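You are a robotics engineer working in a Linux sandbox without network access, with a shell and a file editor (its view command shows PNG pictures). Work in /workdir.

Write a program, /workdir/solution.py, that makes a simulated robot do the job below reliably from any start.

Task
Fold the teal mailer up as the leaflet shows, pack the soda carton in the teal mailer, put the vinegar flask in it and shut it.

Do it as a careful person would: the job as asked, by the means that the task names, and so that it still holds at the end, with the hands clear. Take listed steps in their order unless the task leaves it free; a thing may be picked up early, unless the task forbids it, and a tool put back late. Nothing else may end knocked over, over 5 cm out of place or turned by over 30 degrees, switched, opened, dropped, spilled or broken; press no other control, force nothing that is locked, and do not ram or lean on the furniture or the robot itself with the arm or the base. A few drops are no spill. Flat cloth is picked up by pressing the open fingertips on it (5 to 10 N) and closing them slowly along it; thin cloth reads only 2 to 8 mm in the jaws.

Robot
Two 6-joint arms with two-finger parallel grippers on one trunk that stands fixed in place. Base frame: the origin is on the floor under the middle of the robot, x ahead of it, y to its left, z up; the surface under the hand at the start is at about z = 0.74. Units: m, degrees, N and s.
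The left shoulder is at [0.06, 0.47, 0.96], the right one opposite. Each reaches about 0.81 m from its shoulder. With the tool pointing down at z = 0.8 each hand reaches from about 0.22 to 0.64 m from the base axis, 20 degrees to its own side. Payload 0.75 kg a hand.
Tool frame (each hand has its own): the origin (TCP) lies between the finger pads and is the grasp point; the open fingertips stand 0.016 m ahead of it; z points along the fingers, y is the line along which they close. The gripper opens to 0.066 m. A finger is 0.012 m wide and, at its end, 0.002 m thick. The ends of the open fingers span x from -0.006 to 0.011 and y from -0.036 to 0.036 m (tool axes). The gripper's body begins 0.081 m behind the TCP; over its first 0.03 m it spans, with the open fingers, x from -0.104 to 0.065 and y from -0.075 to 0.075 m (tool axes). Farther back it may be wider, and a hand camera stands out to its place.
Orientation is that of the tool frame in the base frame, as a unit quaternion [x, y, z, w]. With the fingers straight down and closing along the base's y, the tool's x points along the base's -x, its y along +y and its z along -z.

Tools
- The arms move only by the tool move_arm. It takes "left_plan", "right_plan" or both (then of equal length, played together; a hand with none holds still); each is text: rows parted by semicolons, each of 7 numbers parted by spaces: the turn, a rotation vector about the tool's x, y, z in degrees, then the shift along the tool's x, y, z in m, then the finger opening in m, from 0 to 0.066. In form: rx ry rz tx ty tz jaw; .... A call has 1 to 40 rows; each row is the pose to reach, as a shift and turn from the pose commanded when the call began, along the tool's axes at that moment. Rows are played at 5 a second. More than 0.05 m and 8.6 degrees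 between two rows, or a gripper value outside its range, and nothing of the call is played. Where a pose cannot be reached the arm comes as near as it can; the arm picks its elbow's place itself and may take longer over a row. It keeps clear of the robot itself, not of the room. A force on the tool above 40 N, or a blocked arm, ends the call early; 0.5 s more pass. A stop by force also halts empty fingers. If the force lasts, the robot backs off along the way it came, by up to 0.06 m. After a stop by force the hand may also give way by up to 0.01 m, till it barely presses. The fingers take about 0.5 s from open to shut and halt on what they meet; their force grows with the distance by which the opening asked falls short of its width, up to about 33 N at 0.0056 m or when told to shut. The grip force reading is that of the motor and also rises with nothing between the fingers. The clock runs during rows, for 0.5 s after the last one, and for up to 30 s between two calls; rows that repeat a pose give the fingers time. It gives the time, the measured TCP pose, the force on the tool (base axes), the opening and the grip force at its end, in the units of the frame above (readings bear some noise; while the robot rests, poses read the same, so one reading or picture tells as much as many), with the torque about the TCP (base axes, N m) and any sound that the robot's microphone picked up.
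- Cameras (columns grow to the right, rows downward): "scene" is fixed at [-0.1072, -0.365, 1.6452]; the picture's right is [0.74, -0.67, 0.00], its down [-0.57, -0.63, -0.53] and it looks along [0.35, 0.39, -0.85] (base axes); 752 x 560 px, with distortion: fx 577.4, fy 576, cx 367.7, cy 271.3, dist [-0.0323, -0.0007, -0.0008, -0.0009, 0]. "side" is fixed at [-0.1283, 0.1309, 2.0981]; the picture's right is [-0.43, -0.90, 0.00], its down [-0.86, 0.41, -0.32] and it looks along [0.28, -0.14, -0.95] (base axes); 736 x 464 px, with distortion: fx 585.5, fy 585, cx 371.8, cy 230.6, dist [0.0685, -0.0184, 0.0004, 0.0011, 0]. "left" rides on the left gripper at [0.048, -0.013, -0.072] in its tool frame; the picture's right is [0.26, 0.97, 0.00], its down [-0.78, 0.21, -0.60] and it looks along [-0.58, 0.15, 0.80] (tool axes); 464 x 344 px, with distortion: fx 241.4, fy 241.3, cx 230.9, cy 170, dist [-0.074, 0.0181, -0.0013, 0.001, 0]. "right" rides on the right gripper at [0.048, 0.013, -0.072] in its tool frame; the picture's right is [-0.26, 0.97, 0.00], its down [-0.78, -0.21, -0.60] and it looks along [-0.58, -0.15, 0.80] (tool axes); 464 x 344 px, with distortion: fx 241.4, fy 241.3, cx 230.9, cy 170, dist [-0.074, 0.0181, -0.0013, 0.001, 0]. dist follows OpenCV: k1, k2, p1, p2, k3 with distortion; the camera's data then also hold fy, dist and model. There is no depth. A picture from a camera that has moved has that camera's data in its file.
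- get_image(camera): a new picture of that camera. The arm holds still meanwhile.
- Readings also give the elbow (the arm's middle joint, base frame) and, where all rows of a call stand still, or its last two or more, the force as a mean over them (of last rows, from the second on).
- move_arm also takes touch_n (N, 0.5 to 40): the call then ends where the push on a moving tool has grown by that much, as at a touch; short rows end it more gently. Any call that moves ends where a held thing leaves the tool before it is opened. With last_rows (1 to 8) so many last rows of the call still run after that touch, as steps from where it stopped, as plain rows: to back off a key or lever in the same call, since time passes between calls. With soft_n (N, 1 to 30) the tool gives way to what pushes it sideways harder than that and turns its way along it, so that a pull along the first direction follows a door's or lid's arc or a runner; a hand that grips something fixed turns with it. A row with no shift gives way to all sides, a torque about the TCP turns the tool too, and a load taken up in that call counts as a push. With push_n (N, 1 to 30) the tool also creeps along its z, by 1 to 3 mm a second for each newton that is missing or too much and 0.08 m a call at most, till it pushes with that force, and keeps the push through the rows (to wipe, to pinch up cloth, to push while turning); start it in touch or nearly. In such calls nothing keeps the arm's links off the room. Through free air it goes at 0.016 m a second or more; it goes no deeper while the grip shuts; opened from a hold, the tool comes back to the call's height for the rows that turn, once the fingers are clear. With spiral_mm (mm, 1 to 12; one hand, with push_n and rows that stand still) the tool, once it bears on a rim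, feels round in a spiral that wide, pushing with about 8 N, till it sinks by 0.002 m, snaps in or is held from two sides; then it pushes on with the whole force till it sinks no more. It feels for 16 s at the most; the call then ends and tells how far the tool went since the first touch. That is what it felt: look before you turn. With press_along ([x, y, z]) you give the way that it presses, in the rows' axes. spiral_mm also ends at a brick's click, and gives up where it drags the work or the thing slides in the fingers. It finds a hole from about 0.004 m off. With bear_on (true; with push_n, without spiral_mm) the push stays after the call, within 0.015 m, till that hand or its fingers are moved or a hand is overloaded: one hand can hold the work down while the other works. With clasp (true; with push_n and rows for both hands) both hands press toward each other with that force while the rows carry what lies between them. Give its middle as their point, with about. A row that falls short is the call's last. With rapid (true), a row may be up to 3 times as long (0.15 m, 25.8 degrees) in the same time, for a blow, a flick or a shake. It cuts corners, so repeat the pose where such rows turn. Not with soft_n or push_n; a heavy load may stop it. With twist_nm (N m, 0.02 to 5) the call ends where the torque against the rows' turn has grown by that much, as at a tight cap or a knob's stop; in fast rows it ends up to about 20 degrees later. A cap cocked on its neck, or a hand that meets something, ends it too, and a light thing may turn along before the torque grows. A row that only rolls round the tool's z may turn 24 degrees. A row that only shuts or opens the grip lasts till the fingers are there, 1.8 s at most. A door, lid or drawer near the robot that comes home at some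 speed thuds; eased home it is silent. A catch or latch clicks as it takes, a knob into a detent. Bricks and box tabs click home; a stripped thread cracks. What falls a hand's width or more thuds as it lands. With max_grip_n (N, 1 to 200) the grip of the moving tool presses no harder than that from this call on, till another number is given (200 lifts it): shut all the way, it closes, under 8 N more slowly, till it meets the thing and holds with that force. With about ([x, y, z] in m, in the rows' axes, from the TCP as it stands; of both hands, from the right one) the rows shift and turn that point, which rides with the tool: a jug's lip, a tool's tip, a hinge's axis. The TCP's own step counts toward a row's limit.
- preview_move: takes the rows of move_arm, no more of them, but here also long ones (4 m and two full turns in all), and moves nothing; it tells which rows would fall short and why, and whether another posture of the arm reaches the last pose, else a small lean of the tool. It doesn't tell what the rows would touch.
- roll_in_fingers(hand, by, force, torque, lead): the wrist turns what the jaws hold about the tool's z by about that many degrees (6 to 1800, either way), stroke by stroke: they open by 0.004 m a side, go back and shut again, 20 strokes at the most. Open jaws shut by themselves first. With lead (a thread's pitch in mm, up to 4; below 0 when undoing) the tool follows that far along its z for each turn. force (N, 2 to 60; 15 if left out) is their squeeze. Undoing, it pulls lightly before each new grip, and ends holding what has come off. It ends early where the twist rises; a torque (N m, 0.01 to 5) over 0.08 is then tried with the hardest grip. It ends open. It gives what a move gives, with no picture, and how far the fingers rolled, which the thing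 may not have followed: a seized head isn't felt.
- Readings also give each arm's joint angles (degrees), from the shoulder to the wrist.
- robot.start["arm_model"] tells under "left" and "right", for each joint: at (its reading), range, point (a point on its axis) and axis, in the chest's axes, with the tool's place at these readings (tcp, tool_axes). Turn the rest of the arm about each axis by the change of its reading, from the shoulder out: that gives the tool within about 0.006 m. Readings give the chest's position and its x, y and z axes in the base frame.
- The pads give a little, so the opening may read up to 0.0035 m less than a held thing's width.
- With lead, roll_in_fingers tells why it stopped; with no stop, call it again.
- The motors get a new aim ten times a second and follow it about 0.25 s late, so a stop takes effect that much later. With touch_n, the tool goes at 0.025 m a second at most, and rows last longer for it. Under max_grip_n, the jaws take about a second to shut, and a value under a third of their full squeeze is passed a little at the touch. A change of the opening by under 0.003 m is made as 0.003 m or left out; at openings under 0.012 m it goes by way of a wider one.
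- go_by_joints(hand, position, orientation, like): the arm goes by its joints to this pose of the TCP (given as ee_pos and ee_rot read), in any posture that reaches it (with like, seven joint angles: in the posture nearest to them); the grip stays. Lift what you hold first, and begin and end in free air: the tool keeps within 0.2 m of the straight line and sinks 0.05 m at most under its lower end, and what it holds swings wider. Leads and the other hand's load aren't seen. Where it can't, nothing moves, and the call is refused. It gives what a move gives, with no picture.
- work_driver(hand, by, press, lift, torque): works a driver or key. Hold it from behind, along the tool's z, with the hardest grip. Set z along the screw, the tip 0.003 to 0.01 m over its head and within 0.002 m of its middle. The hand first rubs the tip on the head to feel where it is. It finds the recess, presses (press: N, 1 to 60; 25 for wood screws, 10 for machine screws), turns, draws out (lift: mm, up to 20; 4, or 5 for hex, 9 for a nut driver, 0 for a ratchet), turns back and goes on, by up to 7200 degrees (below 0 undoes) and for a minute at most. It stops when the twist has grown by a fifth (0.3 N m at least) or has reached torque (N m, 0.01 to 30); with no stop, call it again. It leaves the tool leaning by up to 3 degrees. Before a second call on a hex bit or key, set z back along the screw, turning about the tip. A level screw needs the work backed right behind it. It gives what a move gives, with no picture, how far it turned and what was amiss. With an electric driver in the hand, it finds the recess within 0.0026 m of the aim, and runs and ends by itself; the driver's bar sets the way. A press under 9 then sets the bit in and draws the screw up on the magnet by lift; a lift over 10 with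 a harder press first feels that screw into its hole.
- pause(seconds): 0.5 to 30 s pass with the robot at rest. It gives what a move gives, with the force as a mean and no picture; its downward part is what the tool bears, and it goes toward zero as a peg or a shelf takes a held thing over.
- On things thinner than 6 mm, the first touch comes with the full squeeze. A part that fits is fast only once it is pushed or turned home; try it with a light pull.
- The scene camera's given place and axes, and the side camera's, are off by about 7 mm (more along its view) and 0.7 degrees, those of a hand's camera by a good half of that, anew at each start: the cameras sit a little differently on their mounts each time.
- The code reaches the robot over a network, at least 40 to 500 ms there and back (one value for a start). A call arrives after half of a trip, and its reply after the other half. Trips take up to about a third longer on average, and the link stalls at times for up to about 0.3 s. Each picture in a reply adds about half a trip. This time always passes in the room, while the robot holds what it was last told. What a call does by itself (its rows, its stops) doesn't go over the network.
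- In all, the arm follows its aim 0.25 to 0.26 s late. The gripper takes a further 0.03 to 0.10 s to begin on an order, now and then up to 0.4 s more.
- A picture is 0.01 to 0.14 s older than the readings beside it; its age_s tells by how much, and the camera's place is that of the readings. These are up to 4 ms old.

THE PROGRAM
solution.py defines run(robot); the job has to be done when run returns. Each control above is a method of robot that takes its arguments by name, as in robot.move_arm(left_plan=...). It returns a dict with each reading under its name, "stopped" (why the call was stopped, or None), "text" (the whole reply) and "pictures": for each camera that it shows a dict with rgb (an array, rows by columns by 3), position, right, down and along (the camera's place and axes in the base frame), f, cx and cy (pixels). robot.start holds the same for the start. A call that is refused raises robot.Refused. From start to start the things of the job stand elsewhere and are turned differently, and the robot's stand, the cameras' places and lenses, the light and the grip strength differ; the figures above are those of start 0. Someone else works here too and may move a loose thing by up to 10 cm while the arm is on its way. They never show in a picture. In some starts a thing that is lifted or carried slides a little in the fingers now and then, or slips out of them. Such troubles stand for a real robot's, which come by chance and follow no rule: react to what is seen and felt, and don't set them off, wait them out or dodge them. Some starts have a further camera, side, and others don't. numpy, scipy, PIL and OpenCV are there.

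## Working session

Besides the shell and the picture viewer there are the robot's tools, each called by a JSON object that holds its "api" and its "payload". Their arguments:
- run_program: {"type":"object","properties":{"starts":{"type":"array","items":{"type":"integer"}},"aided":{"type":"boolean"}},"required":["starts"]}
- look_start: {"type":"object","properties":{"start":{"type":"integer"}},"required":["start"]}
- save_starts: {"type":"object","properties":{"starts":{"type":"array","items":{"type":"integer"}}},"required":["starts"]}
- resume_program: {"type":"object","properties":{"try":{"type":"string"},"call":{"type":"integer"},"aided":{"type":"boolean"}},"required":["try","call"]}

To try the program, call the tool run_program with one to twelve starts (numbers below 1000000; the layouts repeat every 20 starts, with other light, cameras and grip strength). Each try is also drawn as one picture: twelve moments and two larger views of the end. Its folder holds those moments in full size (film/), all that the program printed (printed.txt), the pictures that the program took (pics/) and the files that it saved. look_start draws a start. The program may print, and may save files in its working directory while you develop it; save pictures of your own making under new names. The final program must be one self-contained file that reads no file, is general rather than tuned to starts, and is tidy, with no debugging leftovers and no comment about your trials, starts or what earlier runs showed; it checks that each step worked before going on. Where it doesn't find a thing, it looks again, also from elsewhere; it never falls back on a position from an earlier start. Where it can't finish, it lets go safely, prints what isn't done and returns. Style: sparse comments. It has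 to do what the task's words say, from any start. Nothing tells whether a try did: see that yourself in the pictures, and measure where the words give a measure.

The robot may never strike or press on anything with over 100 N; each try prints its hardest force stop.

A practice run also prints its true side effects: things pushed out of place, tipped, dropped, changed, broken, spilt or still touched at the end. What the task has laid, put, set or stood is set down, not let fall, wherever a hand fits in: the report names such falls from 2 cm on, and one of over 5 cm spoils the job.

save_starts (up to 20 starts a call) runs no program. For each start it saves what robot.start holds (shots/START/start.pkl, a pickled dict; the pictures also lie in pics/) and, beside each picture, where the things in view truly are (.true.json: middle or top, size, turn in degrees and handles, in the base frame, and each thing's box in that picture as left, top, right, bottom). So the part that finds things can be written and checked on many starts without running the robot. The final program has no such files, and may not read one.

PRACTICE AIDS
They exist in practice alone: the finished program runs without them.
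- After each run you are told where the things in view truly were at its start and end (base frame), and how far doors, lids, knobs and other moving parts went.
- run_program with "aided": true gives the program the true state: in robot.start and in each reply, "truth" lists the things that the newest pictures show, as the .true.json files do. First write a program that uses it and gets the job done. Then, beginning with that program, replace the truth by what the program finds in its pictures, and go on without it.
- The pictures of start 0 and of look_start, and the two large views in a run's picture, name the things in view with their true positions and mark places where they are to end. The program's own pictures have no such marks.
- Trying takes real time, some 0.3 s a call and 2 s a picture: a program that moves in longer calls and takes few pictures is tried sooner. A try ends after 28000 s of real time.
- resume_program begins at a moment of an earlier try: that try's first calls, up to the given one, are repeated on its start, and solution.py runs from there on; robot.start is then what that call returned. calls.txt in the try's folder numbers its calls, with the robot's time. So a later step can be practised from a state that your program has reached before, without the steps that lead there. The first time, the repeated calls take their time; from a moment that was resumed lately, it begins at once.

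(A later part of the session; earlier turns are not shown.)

View /tmp/m_scene0.png

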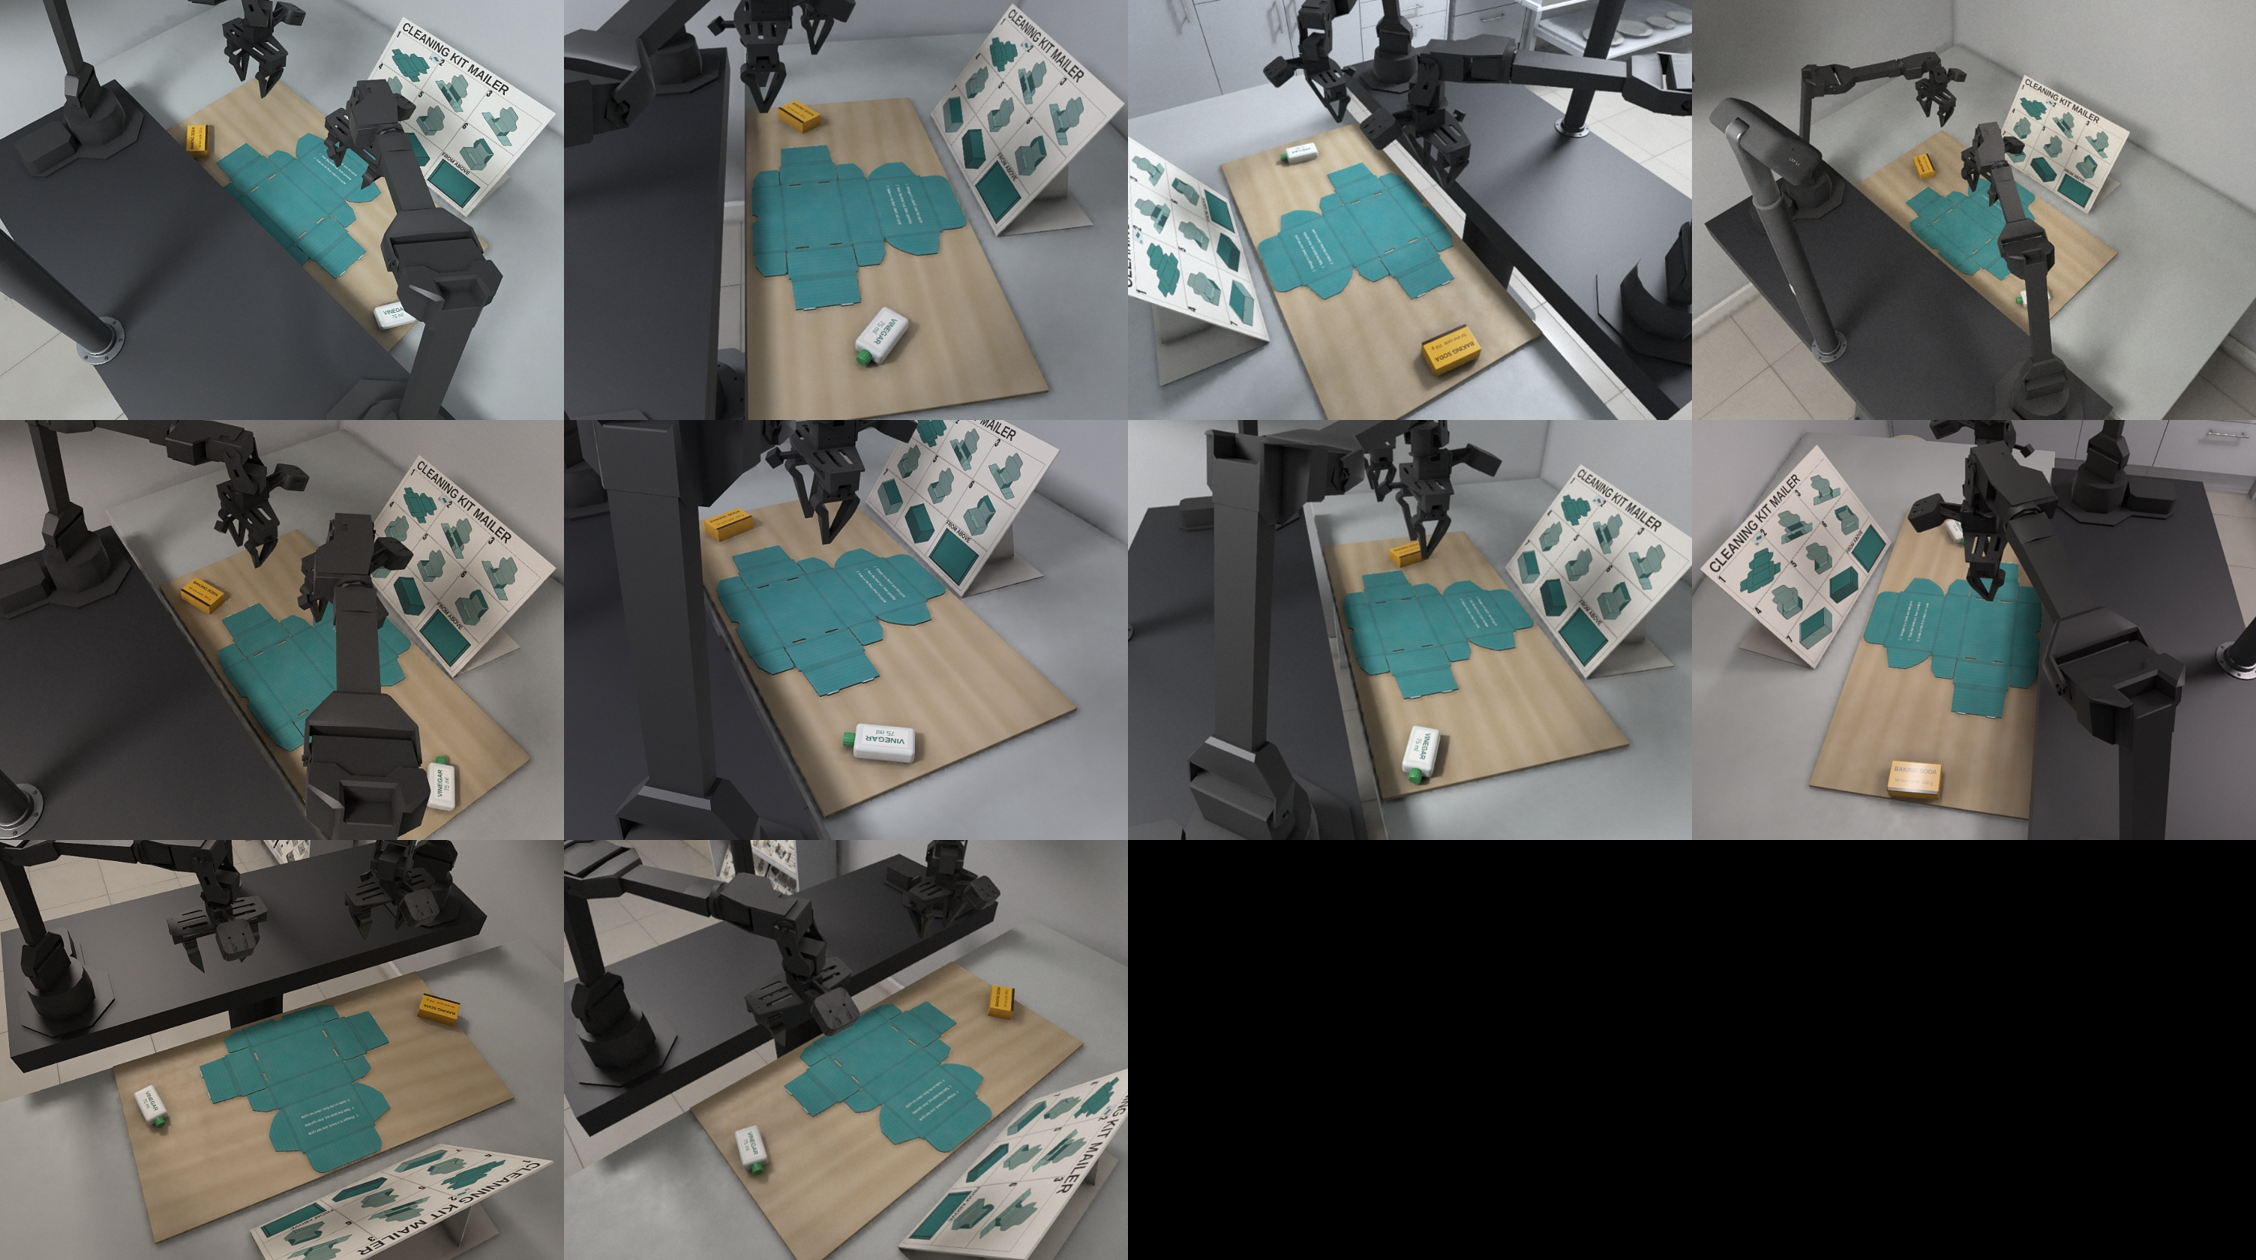

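```bash
cd /workdir; python3 -c "
import json,pickle
import numpy as np
A={}
for s in range(20):
    T={}
    for c in ['scene','side','left','right']:
        for t in json.load(open(f'shots/{s}/pics/000_{c}.true.json'))['things']: T[t['name']]=t
    c0=np.array(T['teal mailer']['centre'])
    for n,t in T.items():
        if 'pivot' in t and n not in A:
            A[n]=(np.round(t['centre']-c0,3),np.round(t['pivot']-c0,3),t['axis'],[np.round(h-c0,3) for h in t.get('handles',[])],t['shut_open'])
for n in sorted(A): print(n,A[n])
"
python3 -c "
from PIL import Image
im=Image.open('/workdir/shots/1/pics/000_scene.png'); im.resize((752*2,560*2),Image.LANCZOS).save('/tmp/a.png')
im=Image.open('/workdir/shots/4/pics/000_scene.png').crop((470,30,752,350)); im.resize((im.width*4,im.height*4),Image.LANCZOS).save('/tmp/b.png')
"
```

```text
teal mailer back wall (array([0.086, 0.   , 0.   ]), array([0.056, 0.   , 0.   ]), [0.0, -1.0, 0.0], [], [90.0, 0.0])
teal mailer front wall (array([-0.086,  0.   ,  0.   ]), array([-0.057,  0.   ,  0.   ]), [0.0, 1.0, 0.0], [], [90.0, 0.0])
teal mailer left back ear (array([0.085, 0.115, 0.   ]), array([0.087, 0.09 , 0.   ]), [1.0, 0.0, 0.0], [array([0.081, 0.134, 0.   ])], [90.0, 0.0])
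teal mailer left front ear (array([-0.085,  0.115,  0.   ]), array([-0.087,  0.09 ,  0.   ]), [1.0, 0.0, 0.0], [array([-0.081,  0.134,  0.   ])], [90.0, 0.0])
teal mailer left inner wall (array([0.   , 0.188, 0.   ]), array([0.   , 0.159, 0.   ]), [1.0, 0.0, 0.0], [array([0.   , 0.209, 0.   ])], [90.0, 0.0])
teal mailer left lid wing (array([0.171, 0.104, 0.   ]), array([0.169, 0.082, 0.   ]), [1.0, 0.0, 0.0], [array([0.183, 0.124, 0.   ])], [90.0, 0.0])
teal mailer left outer wall (array([0.   , 0.123, 0.   ]), array([0.   , 0.093, 0.   ]), [1.0, 0.0, 0.0], [], [90.0, 0.0])
teal mailer left wall top (array([0.   , 0.156, 0.   ]), array([0.   , 0.152, 0.   ]), [1.0, 0.0, 0.0], [], [90.0, 0.0])
teal mailer lid (array([0.17, 0.  , 0.  ]), array([0.115, 0.   , 0.   ]), [0.0, -1.0, 0.0], [], [90.0, 0.0])
teal mailer right back ear (array([ 0.085, -0.115,  0.   ]), array([ 0.087, -0.09 ,  0.   ]), [-1.0, 0.0, 0.0], [array([ 0.081, -0.134,  0.   ])], [90.0, 0.0])
teal mailer right front ear (array([-0.085, -0.115,  0.   ]), array([-0.087, -0.09 ,  0.   ]), [-1.0, 0.0, 0.0], [array([-0.081, -0.134,  0.   ])], [90.0, 0.0])
teal mailer right inner wall (array([ 0.   , -0.188,  0.   ]), array([ 0.   , -0.159,  0.   ]), [-1.0, 0.0, 0.0], [array([ 0.   , -0.209,  0.   ])], [90.0, 0.0])
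teal mailer right lid wing (array([ 0.171, -0.104,  0.   ]), array([ 0.169, -0.082,  0.   ]), [-1.0, 0.0, 0.0], [array([ 0.183, -0.124,  0.   ])], [90.0, 0.0])
teal mailer right outer wall (array([ 0.   , -0.123,  0.   ]), array([ 0.   , -0.093,  0.   ]), [-1.0, 0.0, 0.0], [], [90.0, 0.0])
teal mailer right wall top (array([ 0.   , -0.156,  0.   ]), array([ 0.   , -0.152,  0.   ]), [-1.0, 0.0, 0.0], [], [90.0, 0.0])
```

View /tmp/a.png

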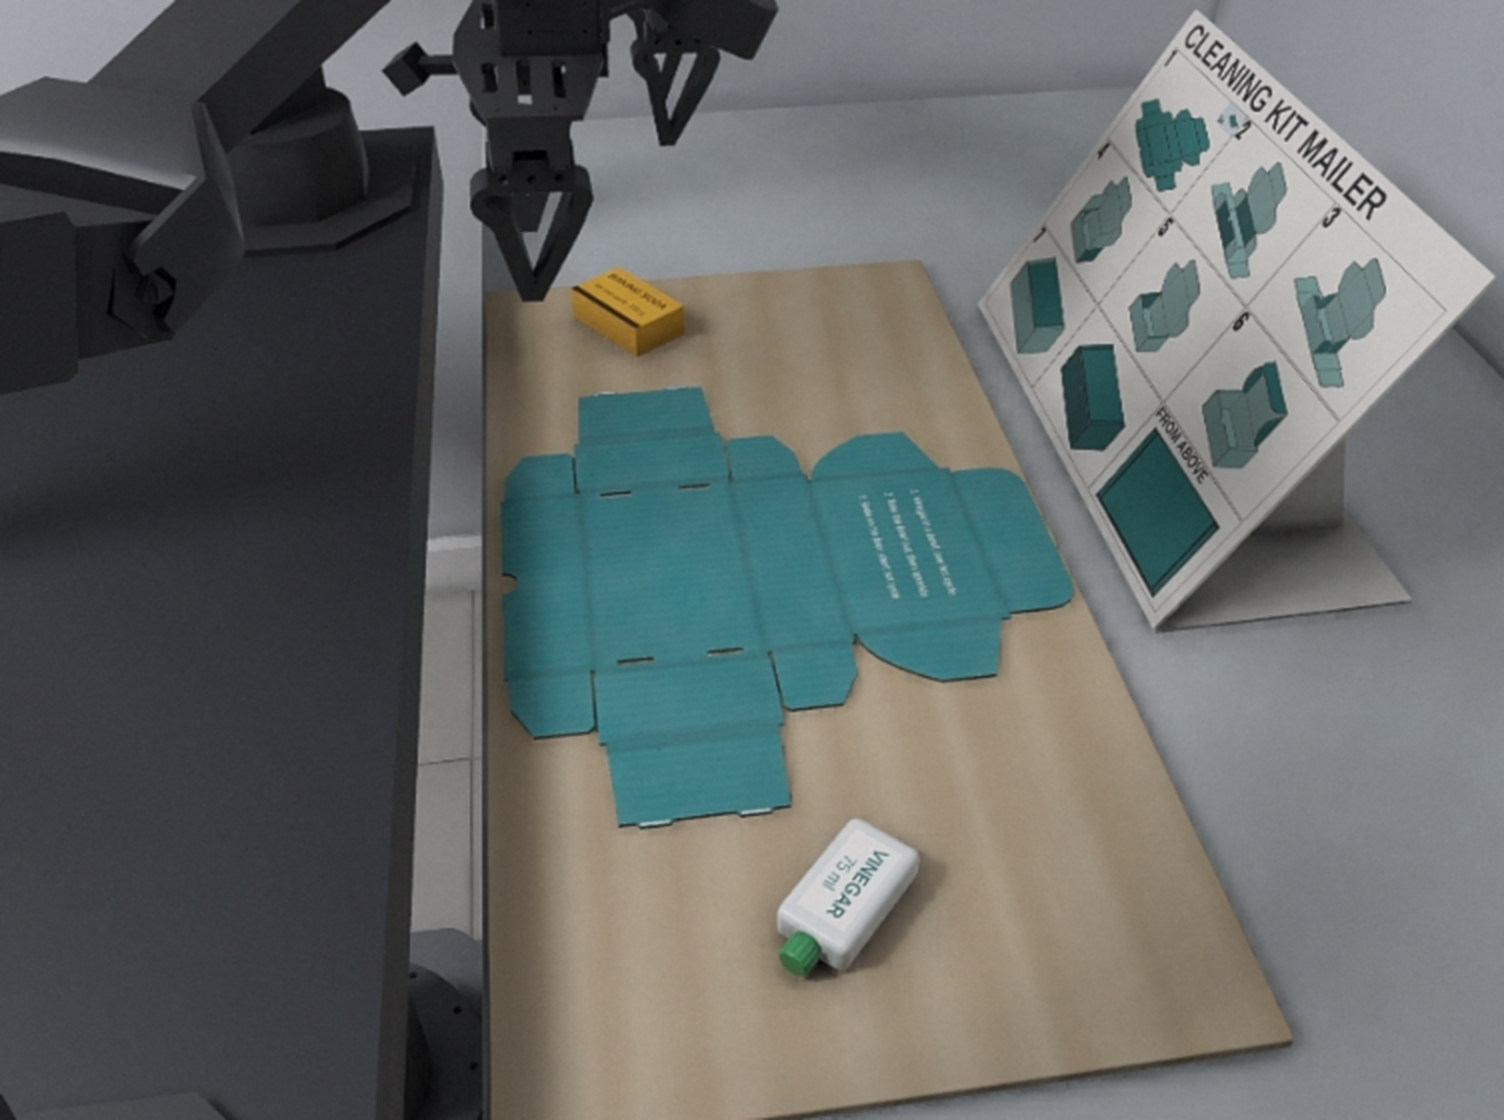

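View /tmp/b.png

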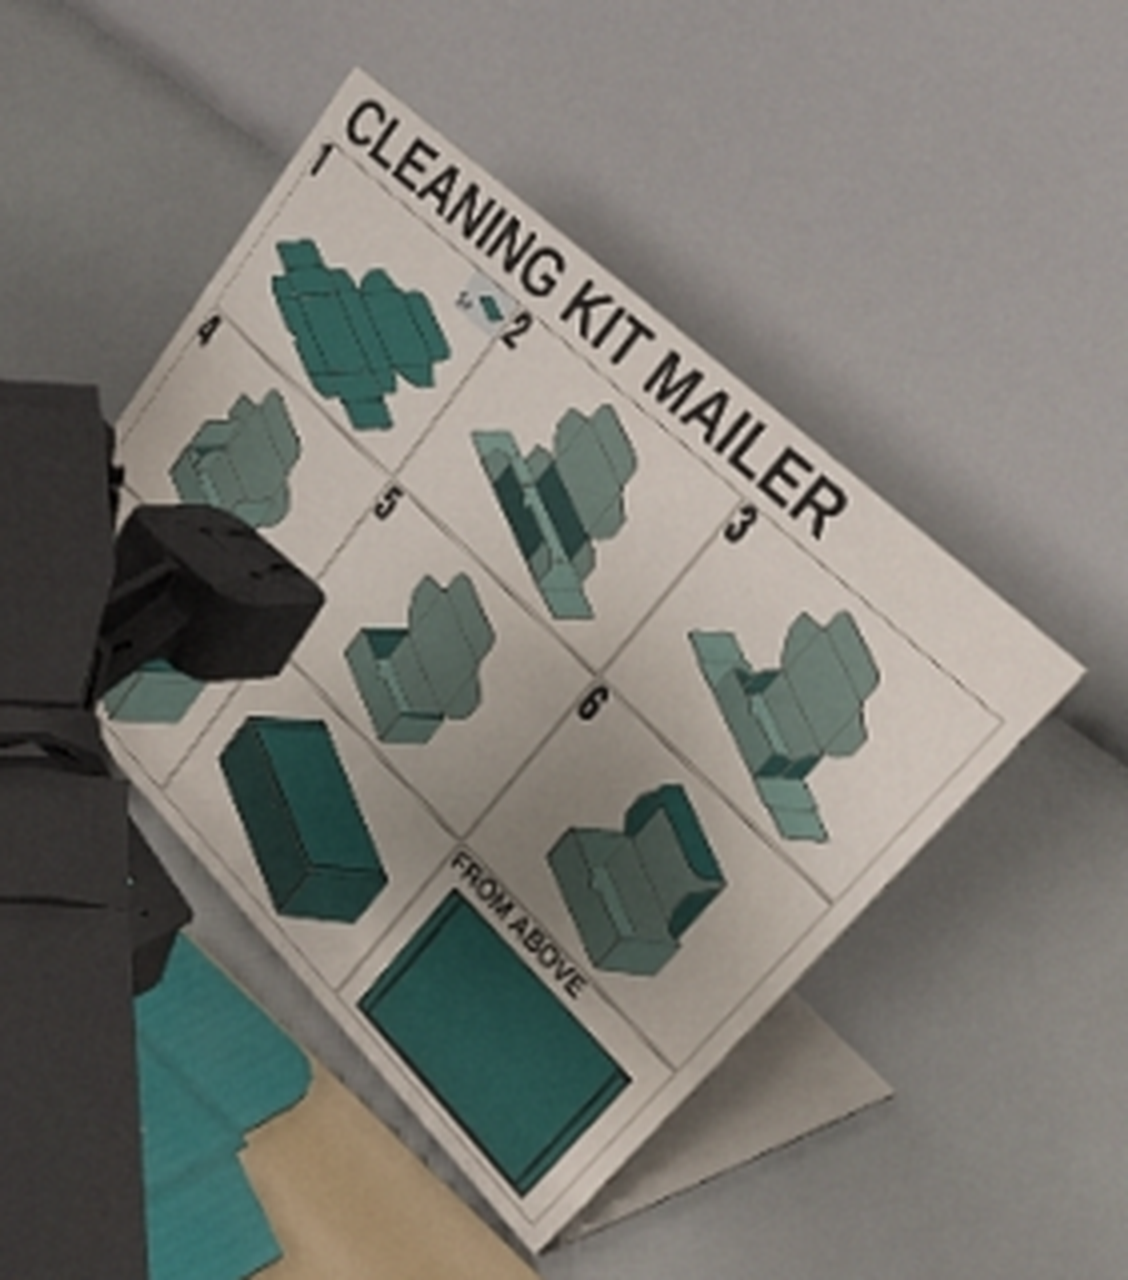

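View /tmp/m_scene1.png

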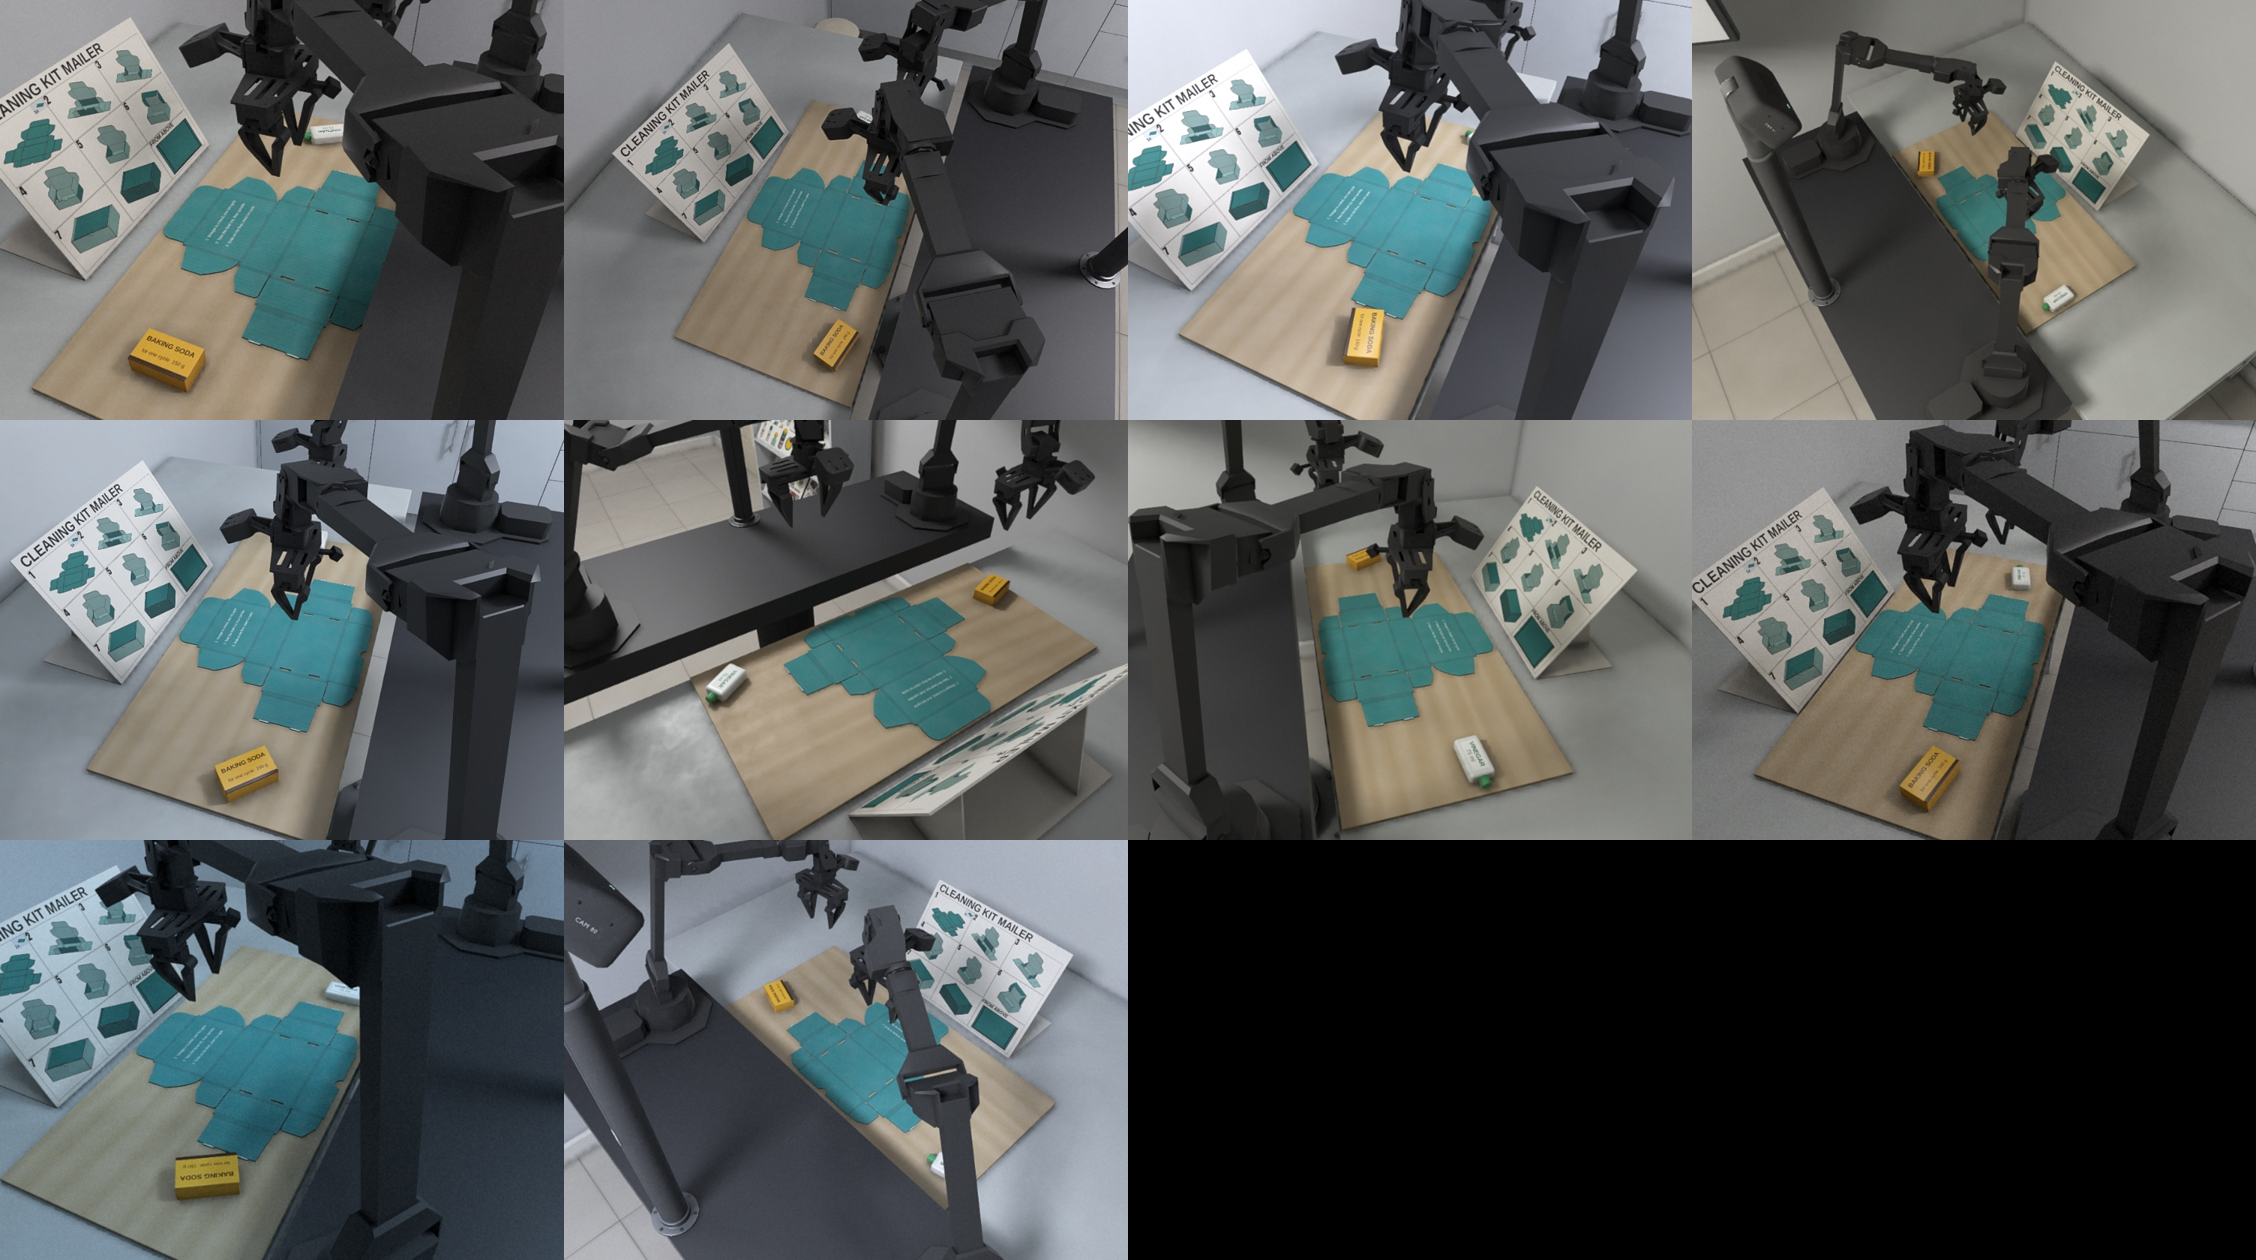

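```bash
mkdir -p /workdir/dev; cd /workdir; cat > dev/lib0.py <<'EOF'
import math, pickle, time, os, sys
import numpy as np
import cv2
from scipy.spatial.transform import Rotation as Rot, Slerp

DOWN = Rot.from_matrix(np.diag([-1.0, 1.0, -1.0]))
np.set_printoptions(precision=4, suppress=True, linewidth=160)

def unit(v):
    v = np.asarray(v, float)
    return v / np.linalg.norm(v)

def frame(z, y):
    z = unit(z); y = np.asarray(y, float); y = unit(y - z * (y @ z))
    return Rot.from_matrix(np.column_stack([np.cross(y, z), y, z]))

def rv(axis, deg):
    return Rot.from_rotvec(unit(axis) * math.radians(deg))

class Bot:
    def __init__(self, robot):
        self.robot = robot
        self.r = robot.start
        self.cmd = {h: [np.array(self.r[h + '_ee_pos']), Rot.from_quat(self.r[h + '_ee_rot']), self.r[h + '_gripper_width']] for h in ('left', 'right')}
        self.n = 0
    def pos(self, h): return np.array(self.r[h + '_ee_pos'])
    def rot(self, h): return Rot.from_quat(self.r[h + '_ee_rot'])
    def rows(self, h, way, step, turn):
        p, R, j = self.cmd[h]; out = []
        for w in way:
            p1 = p if w[0] is None else np.asarray(w[0], float)
            R1 = R if w[1] is None else w[1]
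            j1 = j if w[2] is None else w[2]
            d = (R.inv() * R1).as_rotvec()
            n = max(1, math.ceil(np.linalg.norm(p1 - p) / step), math.ceil(math.degrees(np.linalg.norm(d)) / turn))
            out += [(p + (p1 - p) * k / n, R * Rot.from_rotvec(d * k / n), j1) for k in range(1, n + 1)]
            p, R, j = p1, R1, j1
        return out
    def move(self, left=None, right=None, step=0.03, turn=8.0, verbose=False, **kw):
        plans = {h: self.rows(h, w, step, turn) for h, w in (('left', left), ('right', right)) if w}
        n = max(len(v) for v in plans.values())
        for v in plans.values(): v += [v[-1]] * (n - len(v))
        for a in range(0, n, 40):
            args = {}
            for h, v in plans.items():
                p0, R0, _ = self.cmd[h]
                args[h + '_plan'] = '; '.join(' '.join('%.5f' % x for x in [*np.degrees((R0.inv() * R).as_rotvec()), *R0.inv().apply(p - p0), min(max(j, 0), 0.066)]) for p, R, j in v[a:a + 40])
            self.r = self.robot.move_arm(**args, **kw)
            self.n += 1
            for h, v in plans.items():
                self.cmd[h] = list(v[min(a + 40, n) - 1])
                print(self.n, 't=%.1f' % self.r['time'], h, 'cmd', self.cmd[h][0], 'err', self.pos(h) - self.cmd[h][0], 'rot', np.round(np.degrees((self.rot(h) * self.cmd[h][1].inv()).as_rotvec()), 1), 'F', self.r[h + '_wrist_force'], 'w', self.r[h + '_gripper_width'], self.r['stopped'], list(self.r.get('pictures', {})))
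            if verbose: print(self.r['text']); print([k for k in self.r])
            if self.r['stopped']: break
        return self.r
    def pic(self, cam, name=None):
        r = self.robot.get_image(camera=cam)
        self.n += 1
        if name:
            pickle.dump(dict(r, last=dict((k, v) for k, v in self.r.items() if k != 'pictures')), open(name + '.pkl', 'wb'))
        return r
def show_truth(r):
    for t in r.get('truth', []) if not isinstance(r.get('truth'), dict) else r['truth']['things']:
        print('    ', t['name'], t.get('centre'), t.get('yaw', ''), t.get('tilt', ''), t.get('now', ''))
EOF
cat > dev/e1.py <<'EOF'
def run(robot):
    print(os.getcwd(), sys.version)
    b = Bot(robot)
    print(robot.start.get('truth'))
    c = np.array([0.342, 0.03, 0.752])
    b.move(left=[([0.35, 0.40, 1.0], DOWN, None)], right=[([0.40, 0.03, 1.03], rv([0,1,0], -25) * DOWN, None)], verbose=True)
    r = b.pic('right', 'leaflet'); print(r['text'], list(r))
    b.move(right=[([0.36, 0.03, 1.03], rv([0,1,0], 30) * DOWN, None)])
    b.pic('right', 'top')
    b.move(right=[([0.36, 0.03, 1.03], None, 0.0)])
    b.pic('right', 'topclosed')
    b.move(right=[([0.30, -0.05, 0.88], rv([0,1,0], 30) * DOWN, 0.066)])
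    b.pic('right', 'near')
    b.move(right=[(c + [0, 0, 0.03], DOWN, 0.0)])
    b.pic('scene', 's1')
    b.move(right=[(c + [0, 0, -0.02], DOWN, 0.0)], step=0.004, touch_n=5, verbose=True)
    b.cmd['right'][0] = b.pos('right')
    b.move(right=[(b.pos('right') + [0, 0, -0.005], None, 0.0)], verbose=True)
    b.move(right=[(b.cmd['right'][0] + [-0.04, 0, 0], None, 0.0)], step=0.005)
    show_truth(b.pic('scene', 's2'))
    show_truth(b.pic('right', 'r2'))
    b.move(right=[(b.cmd['right'][0] + [0, 0, 0.1], None, 0.0)])
EOF
cat dev/lib0.py dev/e1.py > solution.py
```

```text
(no output)
```

{"api": "run_program", "payload": {"starts": [1], "aided": true}}

```text
start 1: the program ran to its end; ended at 18 s after 16 calls; force stops 0; side effects: none; picture: runs/002_start1/film.png
truly, at the start (base frame, m): teal mailer middle [0.342, 0.03, 0.75], turned -90.0 degrees; soda carton middle [0.341, 0.353, 0.764], turned -56.0 degrees; teal mailer inside top [0.346, 0.03, 0.752], turned -90.0 degrees; vinegar flask middle [0.408, -0.262, 0.761], turned -134.0 degrees; teal mailer left wall top middle [0.342, 0.186, 0.75], turned to -0.0 degrees (shut 90.0, open 0.0); teal mailer left inner wall middle [0.342, 0.218, 0.75], turned to -0.0 degrees (shut 90.0, open 0.0); teal mailer left outer wall middle [0.342, 0.153, 0.75], turned to 0.0 degrees (shut 90.0, open 0.0); teal mailer left back ear middle [0.427, 0.145, 0.75], turned to 0.0 degrees (shut 90.0, open 0.0); teal mailer left front ear middle [0.257, 0.145, 0.75], turned to -0.0 degrees (shut 90.0, open 0.0); teal mailer left lid wing middle [0.513, 0.134, 0.75], turned to 0.0 degrees (shut 90.0, open 0.0); teal mailer right front ear middle [0.257, -0.085, 0.75], turned to -0.0 degrees (shut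 90.0, open 0.0); teal mailer right outer wall middle [0.342, -0.093, 0.75], turned to 0.0 degrees (shut 90.0, open 0.0); teal mailer back wall middle [0.428, 0.03, 0.75], turned to -0.0 degrees (shut 90.0, open 0.0); teal mailer front wall middle [0.256, 0.03, 0.75], turned to 0.0 degrees (shut 90.0, open 0.0); cleaning kit board middle [0.42, 0.03, 0.744], turned -90.0 degrees; teal mailer right wall top middle [0.342, -0.126, 0.75], turned to -0.0 degrees (shut 90.0, open 0.0)
truly, at the end (base frame, m): teal mailer middle [0.342, 0.03, 0.75], turned -90.0 degrees; soda carton middle [0.341, 0.353, 0.764], turned -56.0 degrees; teal mailer inside top [0.346, 0.03, 0.752], turned -90.0 degrees; vinegar flask middle [0.408, -0.262, 0.761], turned -134.0 degrees; teal mailer lid middle [0.512, 0.03, 0.75], turned to -0.0 degrees (shut 90.0, open 0.0); teal mailer back wall middle [0.428, 0.03, 0.75], turned to -0.0 degrees (shut 90.0, open 0.0); cleaning kit board middle [0.42, 0.03, 0.744], turned -90.0 degrees; teal mailer right lid wing middle [0.513, -0.074, 0.75], turned to 0.0 degrees (shut 90.0, open 0.0); teal mailer right back ear middle [0.427, -0.085, 0.75], turned to 0.0 degrees (shut 90.0, open 0.0); teal mailer tuck flap middle [0.593, 0.03, 0.75], turned to 0.0 degrees (shut 90.0, open 0.0); teal mailer left lid wing middle [0.513, 0.134, 0.75], turned to 0.0 degrees (shut 90.0, open 0.0); teal mailer left back ear middle [0.427, 0.145, 0.75], turned to 0.0 degrees (shut 90.0, open 0.0); teal mailer right outer wall middle [0.342, -0.093, 0.75], turned to 0.0 degrees (shut 90.0, open 0.0); teal mailer right wall top middle [0.342, -0.126, 0.75], turned to -0.0 degrees (shut 90.0, open 0.0); teal mailer left outer wall middle [0.342, 0.153, 0.75], turned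 to 0.0 degrees (shut 90.0, open 0.0); teal mailer right inner wall middle [0.342, -0.158, 0.75], turned to -0.0 degrees (shut 90.0, open 0.0)
truly, parts that move: teal mailer left wall top turns from 90 (shut) to 0 (open) degrees: -0 at the start, -0 to -0 on the way, -0 at the end; teal mailer left inner wall turns from 90 (shut) to 0 (open) degrees: -0 at the start, -0 to -0 on the way, -0 at the end; teal mailer left outer wall turns from 90 (shut) to 0 (open) degrees: 0 at the start, 0 to 0 on the way, 0 at the end; teal mailer left back ear turns from 90 (shut) to 0 (open) degrees: 0 at the start, 0 to 0 on the way, 0 at the end; teal mailer left front ear turns from 90 (shut) to 0 (open) degrees: -0 at the start, -0 to -0 on the way, -0 at the end; teal mailer left lid wing turns from 90 (shut) to 0 (open) degrees: 0 at the start, 0 to 0 on the way, 0 at the end; teal mailer right front ear turns from 90 (shut) to 0 (open) degrees: -0 at the start, -0 to -0 on the way, -0 at the end; teal mailer right outer wall turns from 90 (shut) to 0 (open) degrees: 0 at the start, 0 to 0 on the way, 0 at the end
, 0.0, 0.96]
chest axes: [[1.0, 0.0, 0.0], [0.0, 1.0, 0.0], [0.0, 0.0, 1.0]]
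['stopped', 'text', 'time', 'left_ee_pos', 'left_ee_rot', 'left_wrist_force', 'left_moment', 'left_gripper_width', 'left_gripper_force', 'left_joint angles', 'left_elbow', 'right_ee_pos', 'right_ee_rot', 'right_wrist_force', 'right_moment', 'right_gripper_width', 'right_gripper_force', 'right_joint angles', 'right_elbow', "right joints allow a turn about the tool's z of", 'chest position', 'chest axes', 'truth', 'pictures']
13 t=15.5 right cmd [0.529  0.0157 0.8463] err [ 0.0206 -0.0065 -0.0445] rot [ -0.8 -49.3   0.5] F [15.1, 20.5, -7.0] w 0.0 None []
     teal mailer [0.342, 0.03, 0.75] -90.0 0 
     soda carton [0.341, 0.353, 0.764] -56.0 0 
     teal mailer inside None -90.0  
     vinegar flask [0.408, -0.262, 0.761] -134.0 0 
     teal mailer lid [0.512, 0.03, 0.75]   -0.0
     teal mailer tuck flap [0.593, 0.03, 0.75]   0.0
     teal mailer right lid wing [0.513, -0.074, 0.75]   0.0
     teal mailer back wall [0.428, 0.03, 0.75]   -0.0
     teal mailer left lid wing [0.513, 0.134, 0.75]   0.0
     cleaning kit board [0.42, 0.03, 0.744] -90.0 0 
     teal mailer right back ear [0.427, -0.085, 0.75]   0.0
     teal mailer left back ear [0.427, 0.145, 0.75]   0.0
     teal mailer right outer wall [0.342, -0.093, 0.75]   0.0
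     cleaning kit leaflet [0.757, 0.14, 0.873] -89.0 0 
     teal mailer right wall top [0.342, -0.126, 0.75]   -0.0
     teal mailer left outer wall [0.342, 0.153, 0.75]   0.0
     teal mailer [0.342, 0.03, 0.75] -90.0 0 
     soda carton [0.341, 0.353, 0.764] -56.0 0 
     teal mailer inside None -90.0  
     vinegar flask [0.408, -0.262, 0.761] -134.0 0 
     teal mailer lid [0.512, 0.03, 0.75]   -0.0
     teal mailer tuck flap [0.593, 0.03, 0.75]   0.0
     teal mailer right lid wing [0.513, -0.074, 0.75]   0.0
     teal mailer back wall [0.428, 0.03, 0.75]   -0.0
     teal mailer left lid wing [0.513, 0.134, 0.75]   0.0
     cleaning kit board [0.42, 0.03, 0.744] -90.0 0 
     teal mailer right back ear [0.427, -0.085, 0.75]   0.0
     teal mailer left back ear [0.427, 0.145, 0.75]   0.0
     teal mailer right outer wall [0.342, -0.093, 0.75]   0.0
     cleaning kit leaflet [0.757, 0.14, 0.873] -89.0 0 
     teal mailer right wall top [0.342, -0.126, 0.75]   -0.0
     teal mailer left outer wall [0.342, 0.153, 0.75]   0.0
16 t=17.9 right cmd [0.529  0.0157 0.9463] err [-0.0543 -0.0028 -0.0753] rot [ -0.5 -49.7   0.6] F [8.8, 16.9, -3.3] w 0.0 None []
```

```bash
cd /workdir; ls -R runs | head -60; cat runs/002_start1/calls.txt | cut -c1-200; grep -v "^     " runs/002_start1/printed.txt | cut -c1-600
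```

```text
runs:
002_start1

runs/002_start1:
calls.txt
film
film.png
leaflet.pkl
near.pkl
pics
printed.txt
r2.pkl
s1.pkl
s2.pkl
solution.py
top.pkl
topclosed.pkl

runs/002_start1/film:
00_0s.png
01_0s.png
02_7s.png
03_7s.png
04_10s.png
05_10s.png
06_15s.png
07_15s.png
08_16s.png
09_16s.png
10_18s.png
11_18s.png

runs/002_start1/pics:
000_left.json
000_left.png
000_right.json
000_right.png
000_scene.json
000_scene.png
000_side.json
000_side.png
002_right.json
002_right.png
004_right.json
004_right.png
006_right.json
006_right.png
009_right.json
009_right.png
011_scene.json
011_scene.png
016_scene.json
016_scene.png
017_right.json
017_right.png
1 1.7 s move_arm
2 1.9 s get_image
3 3.0 s move_arm
4 3.3 s get_image
5 4.7 s move_arm
6 5.0 s get_image
7 7.3 s move_arm
8 7.5 s get_image
9 9.5 s move_arm
10 9.7 s get_image
11 11.6 s move_arm
12 12.7 s move_arm
13 15.5 s move_arm
14 15.7 s get_image
15 16.2 s get_image
16 17.9 s move_arm
/workdir/runs/002_start1 3.13.15 (main, Aug  5 2026, 12:25:43) [GCC 15.3.0]
[{'name': 'teal mailer', 'centre': [0.342, 0.03, 0.75], 'size': [0.186, 0.113, 0.003], 'yaw': -90.0, 'tilt': 0, 'foot_top_z': [0.749, 0.752]}, {'name': 'soda carton', 'centre': [0.341, 0.353, 0.764], 'size': [0.09, 0.055, 0.03], 'yaw': -56.0, 'tilt': 0, 'foot_top_z': [0.749, 0.779]}, {'name': 'teal mailer inside', 'top': [0.346, 0.03, 0.752], 'size': [0.142, 0.086], 'yaw': -90.0}, {'name': 'vinegar flask', 'centre': [0.408, -0.262, 0.761], 'size': [0.096, 0.046, 0.024], 'yaw': -134.0, 'tilt': 0, 'foot_top_z': [0.749, 0.773]}, {'name': 'teal mailer left wall top', 'centre': [0.342, 0.186, 0.75]
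1 t=1.7 left cmd [0.35 0.4  1.  ] err [ 0.0075 -0.0615  0.0045] rot [ 0.2  0.7 -0. ] F [6.9, -4.6, 2.0] w 0.066 None []
1 t=1.7 right cmd [0.4  0.03 1.03] err [-0.0186 -0.0158  0.0072] rot [ 0.3  4.3 -0.5] F [-3.2, -6.1, -1.0] w 0.066 None []
time: 1.7
left_ee_pos: [0.3575, 0.3385, 1.0045]
left_ee_rot: [0.0, 1.0, 0.002, -0.006]
left_wrist_force: [6.9, -4.6, 2.0]
left_moment: [0.11, 0.05, 0.08]
left_gripper_width: 0.066
left_gripper_force: 0.1
left_joint angles: [23.8, -4.9, 0.0, 106.3, 0.2, 79.3, 23.7]
left_elbow: [0.0911, 0.456, 1.264]
right_ee_pos: [0.3814, 0.0142, 1.0372]
right_ee_rot: [0.005, 0.984, 0.002, 0.18]
right_wrist_force: [-3.2, -6.1, -1.0]
right_moment: [0.12, 0.03, -0.04]
right_gripper_width: 0.066
right_gripper_force: 0.0
right_joint angles: [62.6, 51.3, 0.0, 14.5, -18.8, 103.6, 57.0]
right_elbow: [0.185, -0.229, 1.101]
right hand out of reach, approached as far as the arm can: row 5 (row 5: the arm is stretched; short by 0.025 m and 4.0 degrees)
left joints allow a turn about the tool's z of: [190.0, -150.0]
right joints allow a turn about the tool's z of: [120.0, -230.0]
chest position: [0.0001, 0.0, 0.96]
chest axes: [[1.0, 0.0, 0.0], [0.0, 1.0, 0.0], [0.0, 0.0, 1.0]]
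['stopped', 'text', 'time', 'left_ee_pos', 'left_ee_rot', 'left_wrist_force', 'left_moment', 'left_gripper_width', 'left_gripper_force', 'left_joint angles', 'left_elbow', 'right_ee_pos', 'right_ee_rot', 'right_wrist_force', 'right_moment', 'right_gripper_width', 'right_gripper_force', 'right_joint angles', 'right_elbow', 'right hand out of reach, approached as far as the arm can', "left joints allow a turn about the tool's z of", "right joints allow a turn about the tool's z of", 'chest position', 'chest axes', 'truth', 'pictures']
taken ['stopped', 'text', 'taken', 'truth', 'pictures']
3 t=3.0 right cmd [0.36 0.03 1.03] err [ 0.0219 -0.0143 -0.0022] rot [ -0.6 -50.4   0. ] F [3.8, 4.5, -1.5] w 0.066 None []
5 t=4.7 right cmd [0.36 0.03 1.03] err [ 0.0197 -0.0163  0.0034] rot [ -0.5 -50.1  -0.1] F [-2.1, -4.5, 1.1] w 0.0 None []
7 t=7.3 right cmd [ 0.3  -0.05  0.88] err [ 0.1566 -0.012   0.0139] rot [  0.3 -50.2  -0.6] F [3.9, 5.9, 1.8] w 0.066 None []
9 t=9.5 right cmd [0.342 0.03  0.782] err [ 0.2173 -0.0178  0.0789] rot [ -0.1 -49.7   0.2] F [-12.3, -17.6, 1.8] w 0.0 None []
11 t=11.6 right cmd [0.342 0.03  0.732] err [ 0.227  -0.0143  0.1193] rot [  0.2 -50.1   0.2] F [-12.9, -16.3, 2.0] w 0.0 None []
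time: 11.6
left_ee_pos: [0.3562, 0.3391, 1.0043]
left_ee_rot: [0.001, 1.0, 0.0, -0.005]
left_wrist_force: [5.8, -2.6, 0.4]
left_moment: [0.02, 0.08, 0.02]
left_gripper_width: 0.066
left_gripper_force: 0.0
left_joint angles: [23.7, -5.2, 0.0, 106.8, 0.2, 79.0, 23.5]
left_elbow: [0.089, 0.4572, 1.264]
right_ee_pos: [0.569, 0.0157, 0.8513]
right_ee_rot: [-0.002, 0.906, 0.002, 0.423]
right_wrist_force: [-12.9, -16.3, 2.0]
right_moment: [0.1, -0.06, 0.02]
right_gripper_width: 0.0
right_gripper_force: 25.8
right_joint angles: [53.7, 70.3, 0.0, 24.5, -45.5, 59.4, 68.4]
right_elbow: [0.2389, -0.226, 1.0051]
right hand out of reach, approached as far as the arm can: row 5 (row 5: joint 2 at its end (1 is at the shoulder); short by 0.004 m and 0.0 degrees)
right joints allow a turn about the tool's z of: [100.0, -240.0]
chest position: [0.0001, 0.0, 0.96]
chest axes: [[1.0, 0.0, 0.0], [0.0, 1.0, 0.0], [0.0, 0.0, 1.0]]
['stopped', 'text', 'time', 'left_ee_pos', 'left_ee_rot', 'left_wrist_force', 'left_moment', 'left_gripper_width', 'left_gripper_force', 'left_joint angles', 'left_elbow', 'right_ee_pos', 'right_ee_rot', 'right_wrist_force', 'right_moment', 'right_gripper_width', 'right_gripper_force', 'right_joint angles', 'right_elbow', 'right hand out of reach, approached as far as the arm can', "right joints allow a turn about the tool's z of", 'chest position', 'chest axes', 'truth', 'pictures']
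12 t=12.7 right cmd [0.569  0.0157 0.8463] err [ 0.0019 -0.0019  0.0013] rot [  0.1 -49.9   0.2] F [-10.7, -13.2, 2.2] w 0.0 None []
time: 12.7
left_ee_pos: [0.3562, 0.3392, 1.0043]
left_ee_rot: [0.001, 1.0, 0.0, -0.005]
left_wrist_force: [5.3, -2.8, 1.0]
left_moment: [0.04, 0.08, 0.03]
left_gripper_width: 0.066
left_gripper_force: 0.1
left_joint angles: [23.7, -5.2, 0.0, 106.8, 0.2, 79.0, 23.5]
left_elbow: [0.089, 0.4572, 1.264]
right_ee_pos: [0.5709, 0.0138, 0.8476]
right_ee_rot: [-0.002, 0.907, 0.001, 0.422]
right_wrist_force: [-10.7, -13.2, 2.2]
right_moment: [-0.04, 0.01, -0.16]
right_gripper_width: 0.0
right_gripper_force: 26.1
right_joint angles: [53.4, 70.7, 0.0, 24.3, -45.5, 59.2, 68.3]
right_elbow: [0.2399, -0.2269, 1.003]
right joints allow a turn about the tool's z of: [0.0, 0.0]
chest position: [0.0001, 0.0, 0.96]
chest axes: [[1.0, 0.0, 0.0], [0.0, 1.0, 0.0], [0.0, 0.0, 1.0]]
['stopped', 'text', 'time', 'left_ee_pos', 'left_ee_rot', 'left_wrist_force', 'left_moment', 'left_gripper_width', 'left_gripper_force', 'left_joint angles', 'left_elbow', 'right_ee_pos', 'right_ee_rot', 'right_wrist_force', 'right_moment', 'right_gripper_width', 'right_gripper_force', 'right_joint angles', 'right_elbow', "right joints allow a turn about the tool's z of", 'chest position', 'chest axes', 'truth', 'pictures']
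13 t=15.5 right cmd [0.529  0.0157 0.8463] err [ 0.0206 -0.0065 -0.0445] rot [ -0.8 -49.3   0.5] F [15.1, 20.5, -7.0] w 0.0 None []
16 t=17.9 right cmd [0.529  0.0157 0.9463] err [-0.0543 -0.0028 -0.0753] rot [ -0.5 -49.7   0.6] F [8.8, 16.9, -3.3] w 0.0 None []
```

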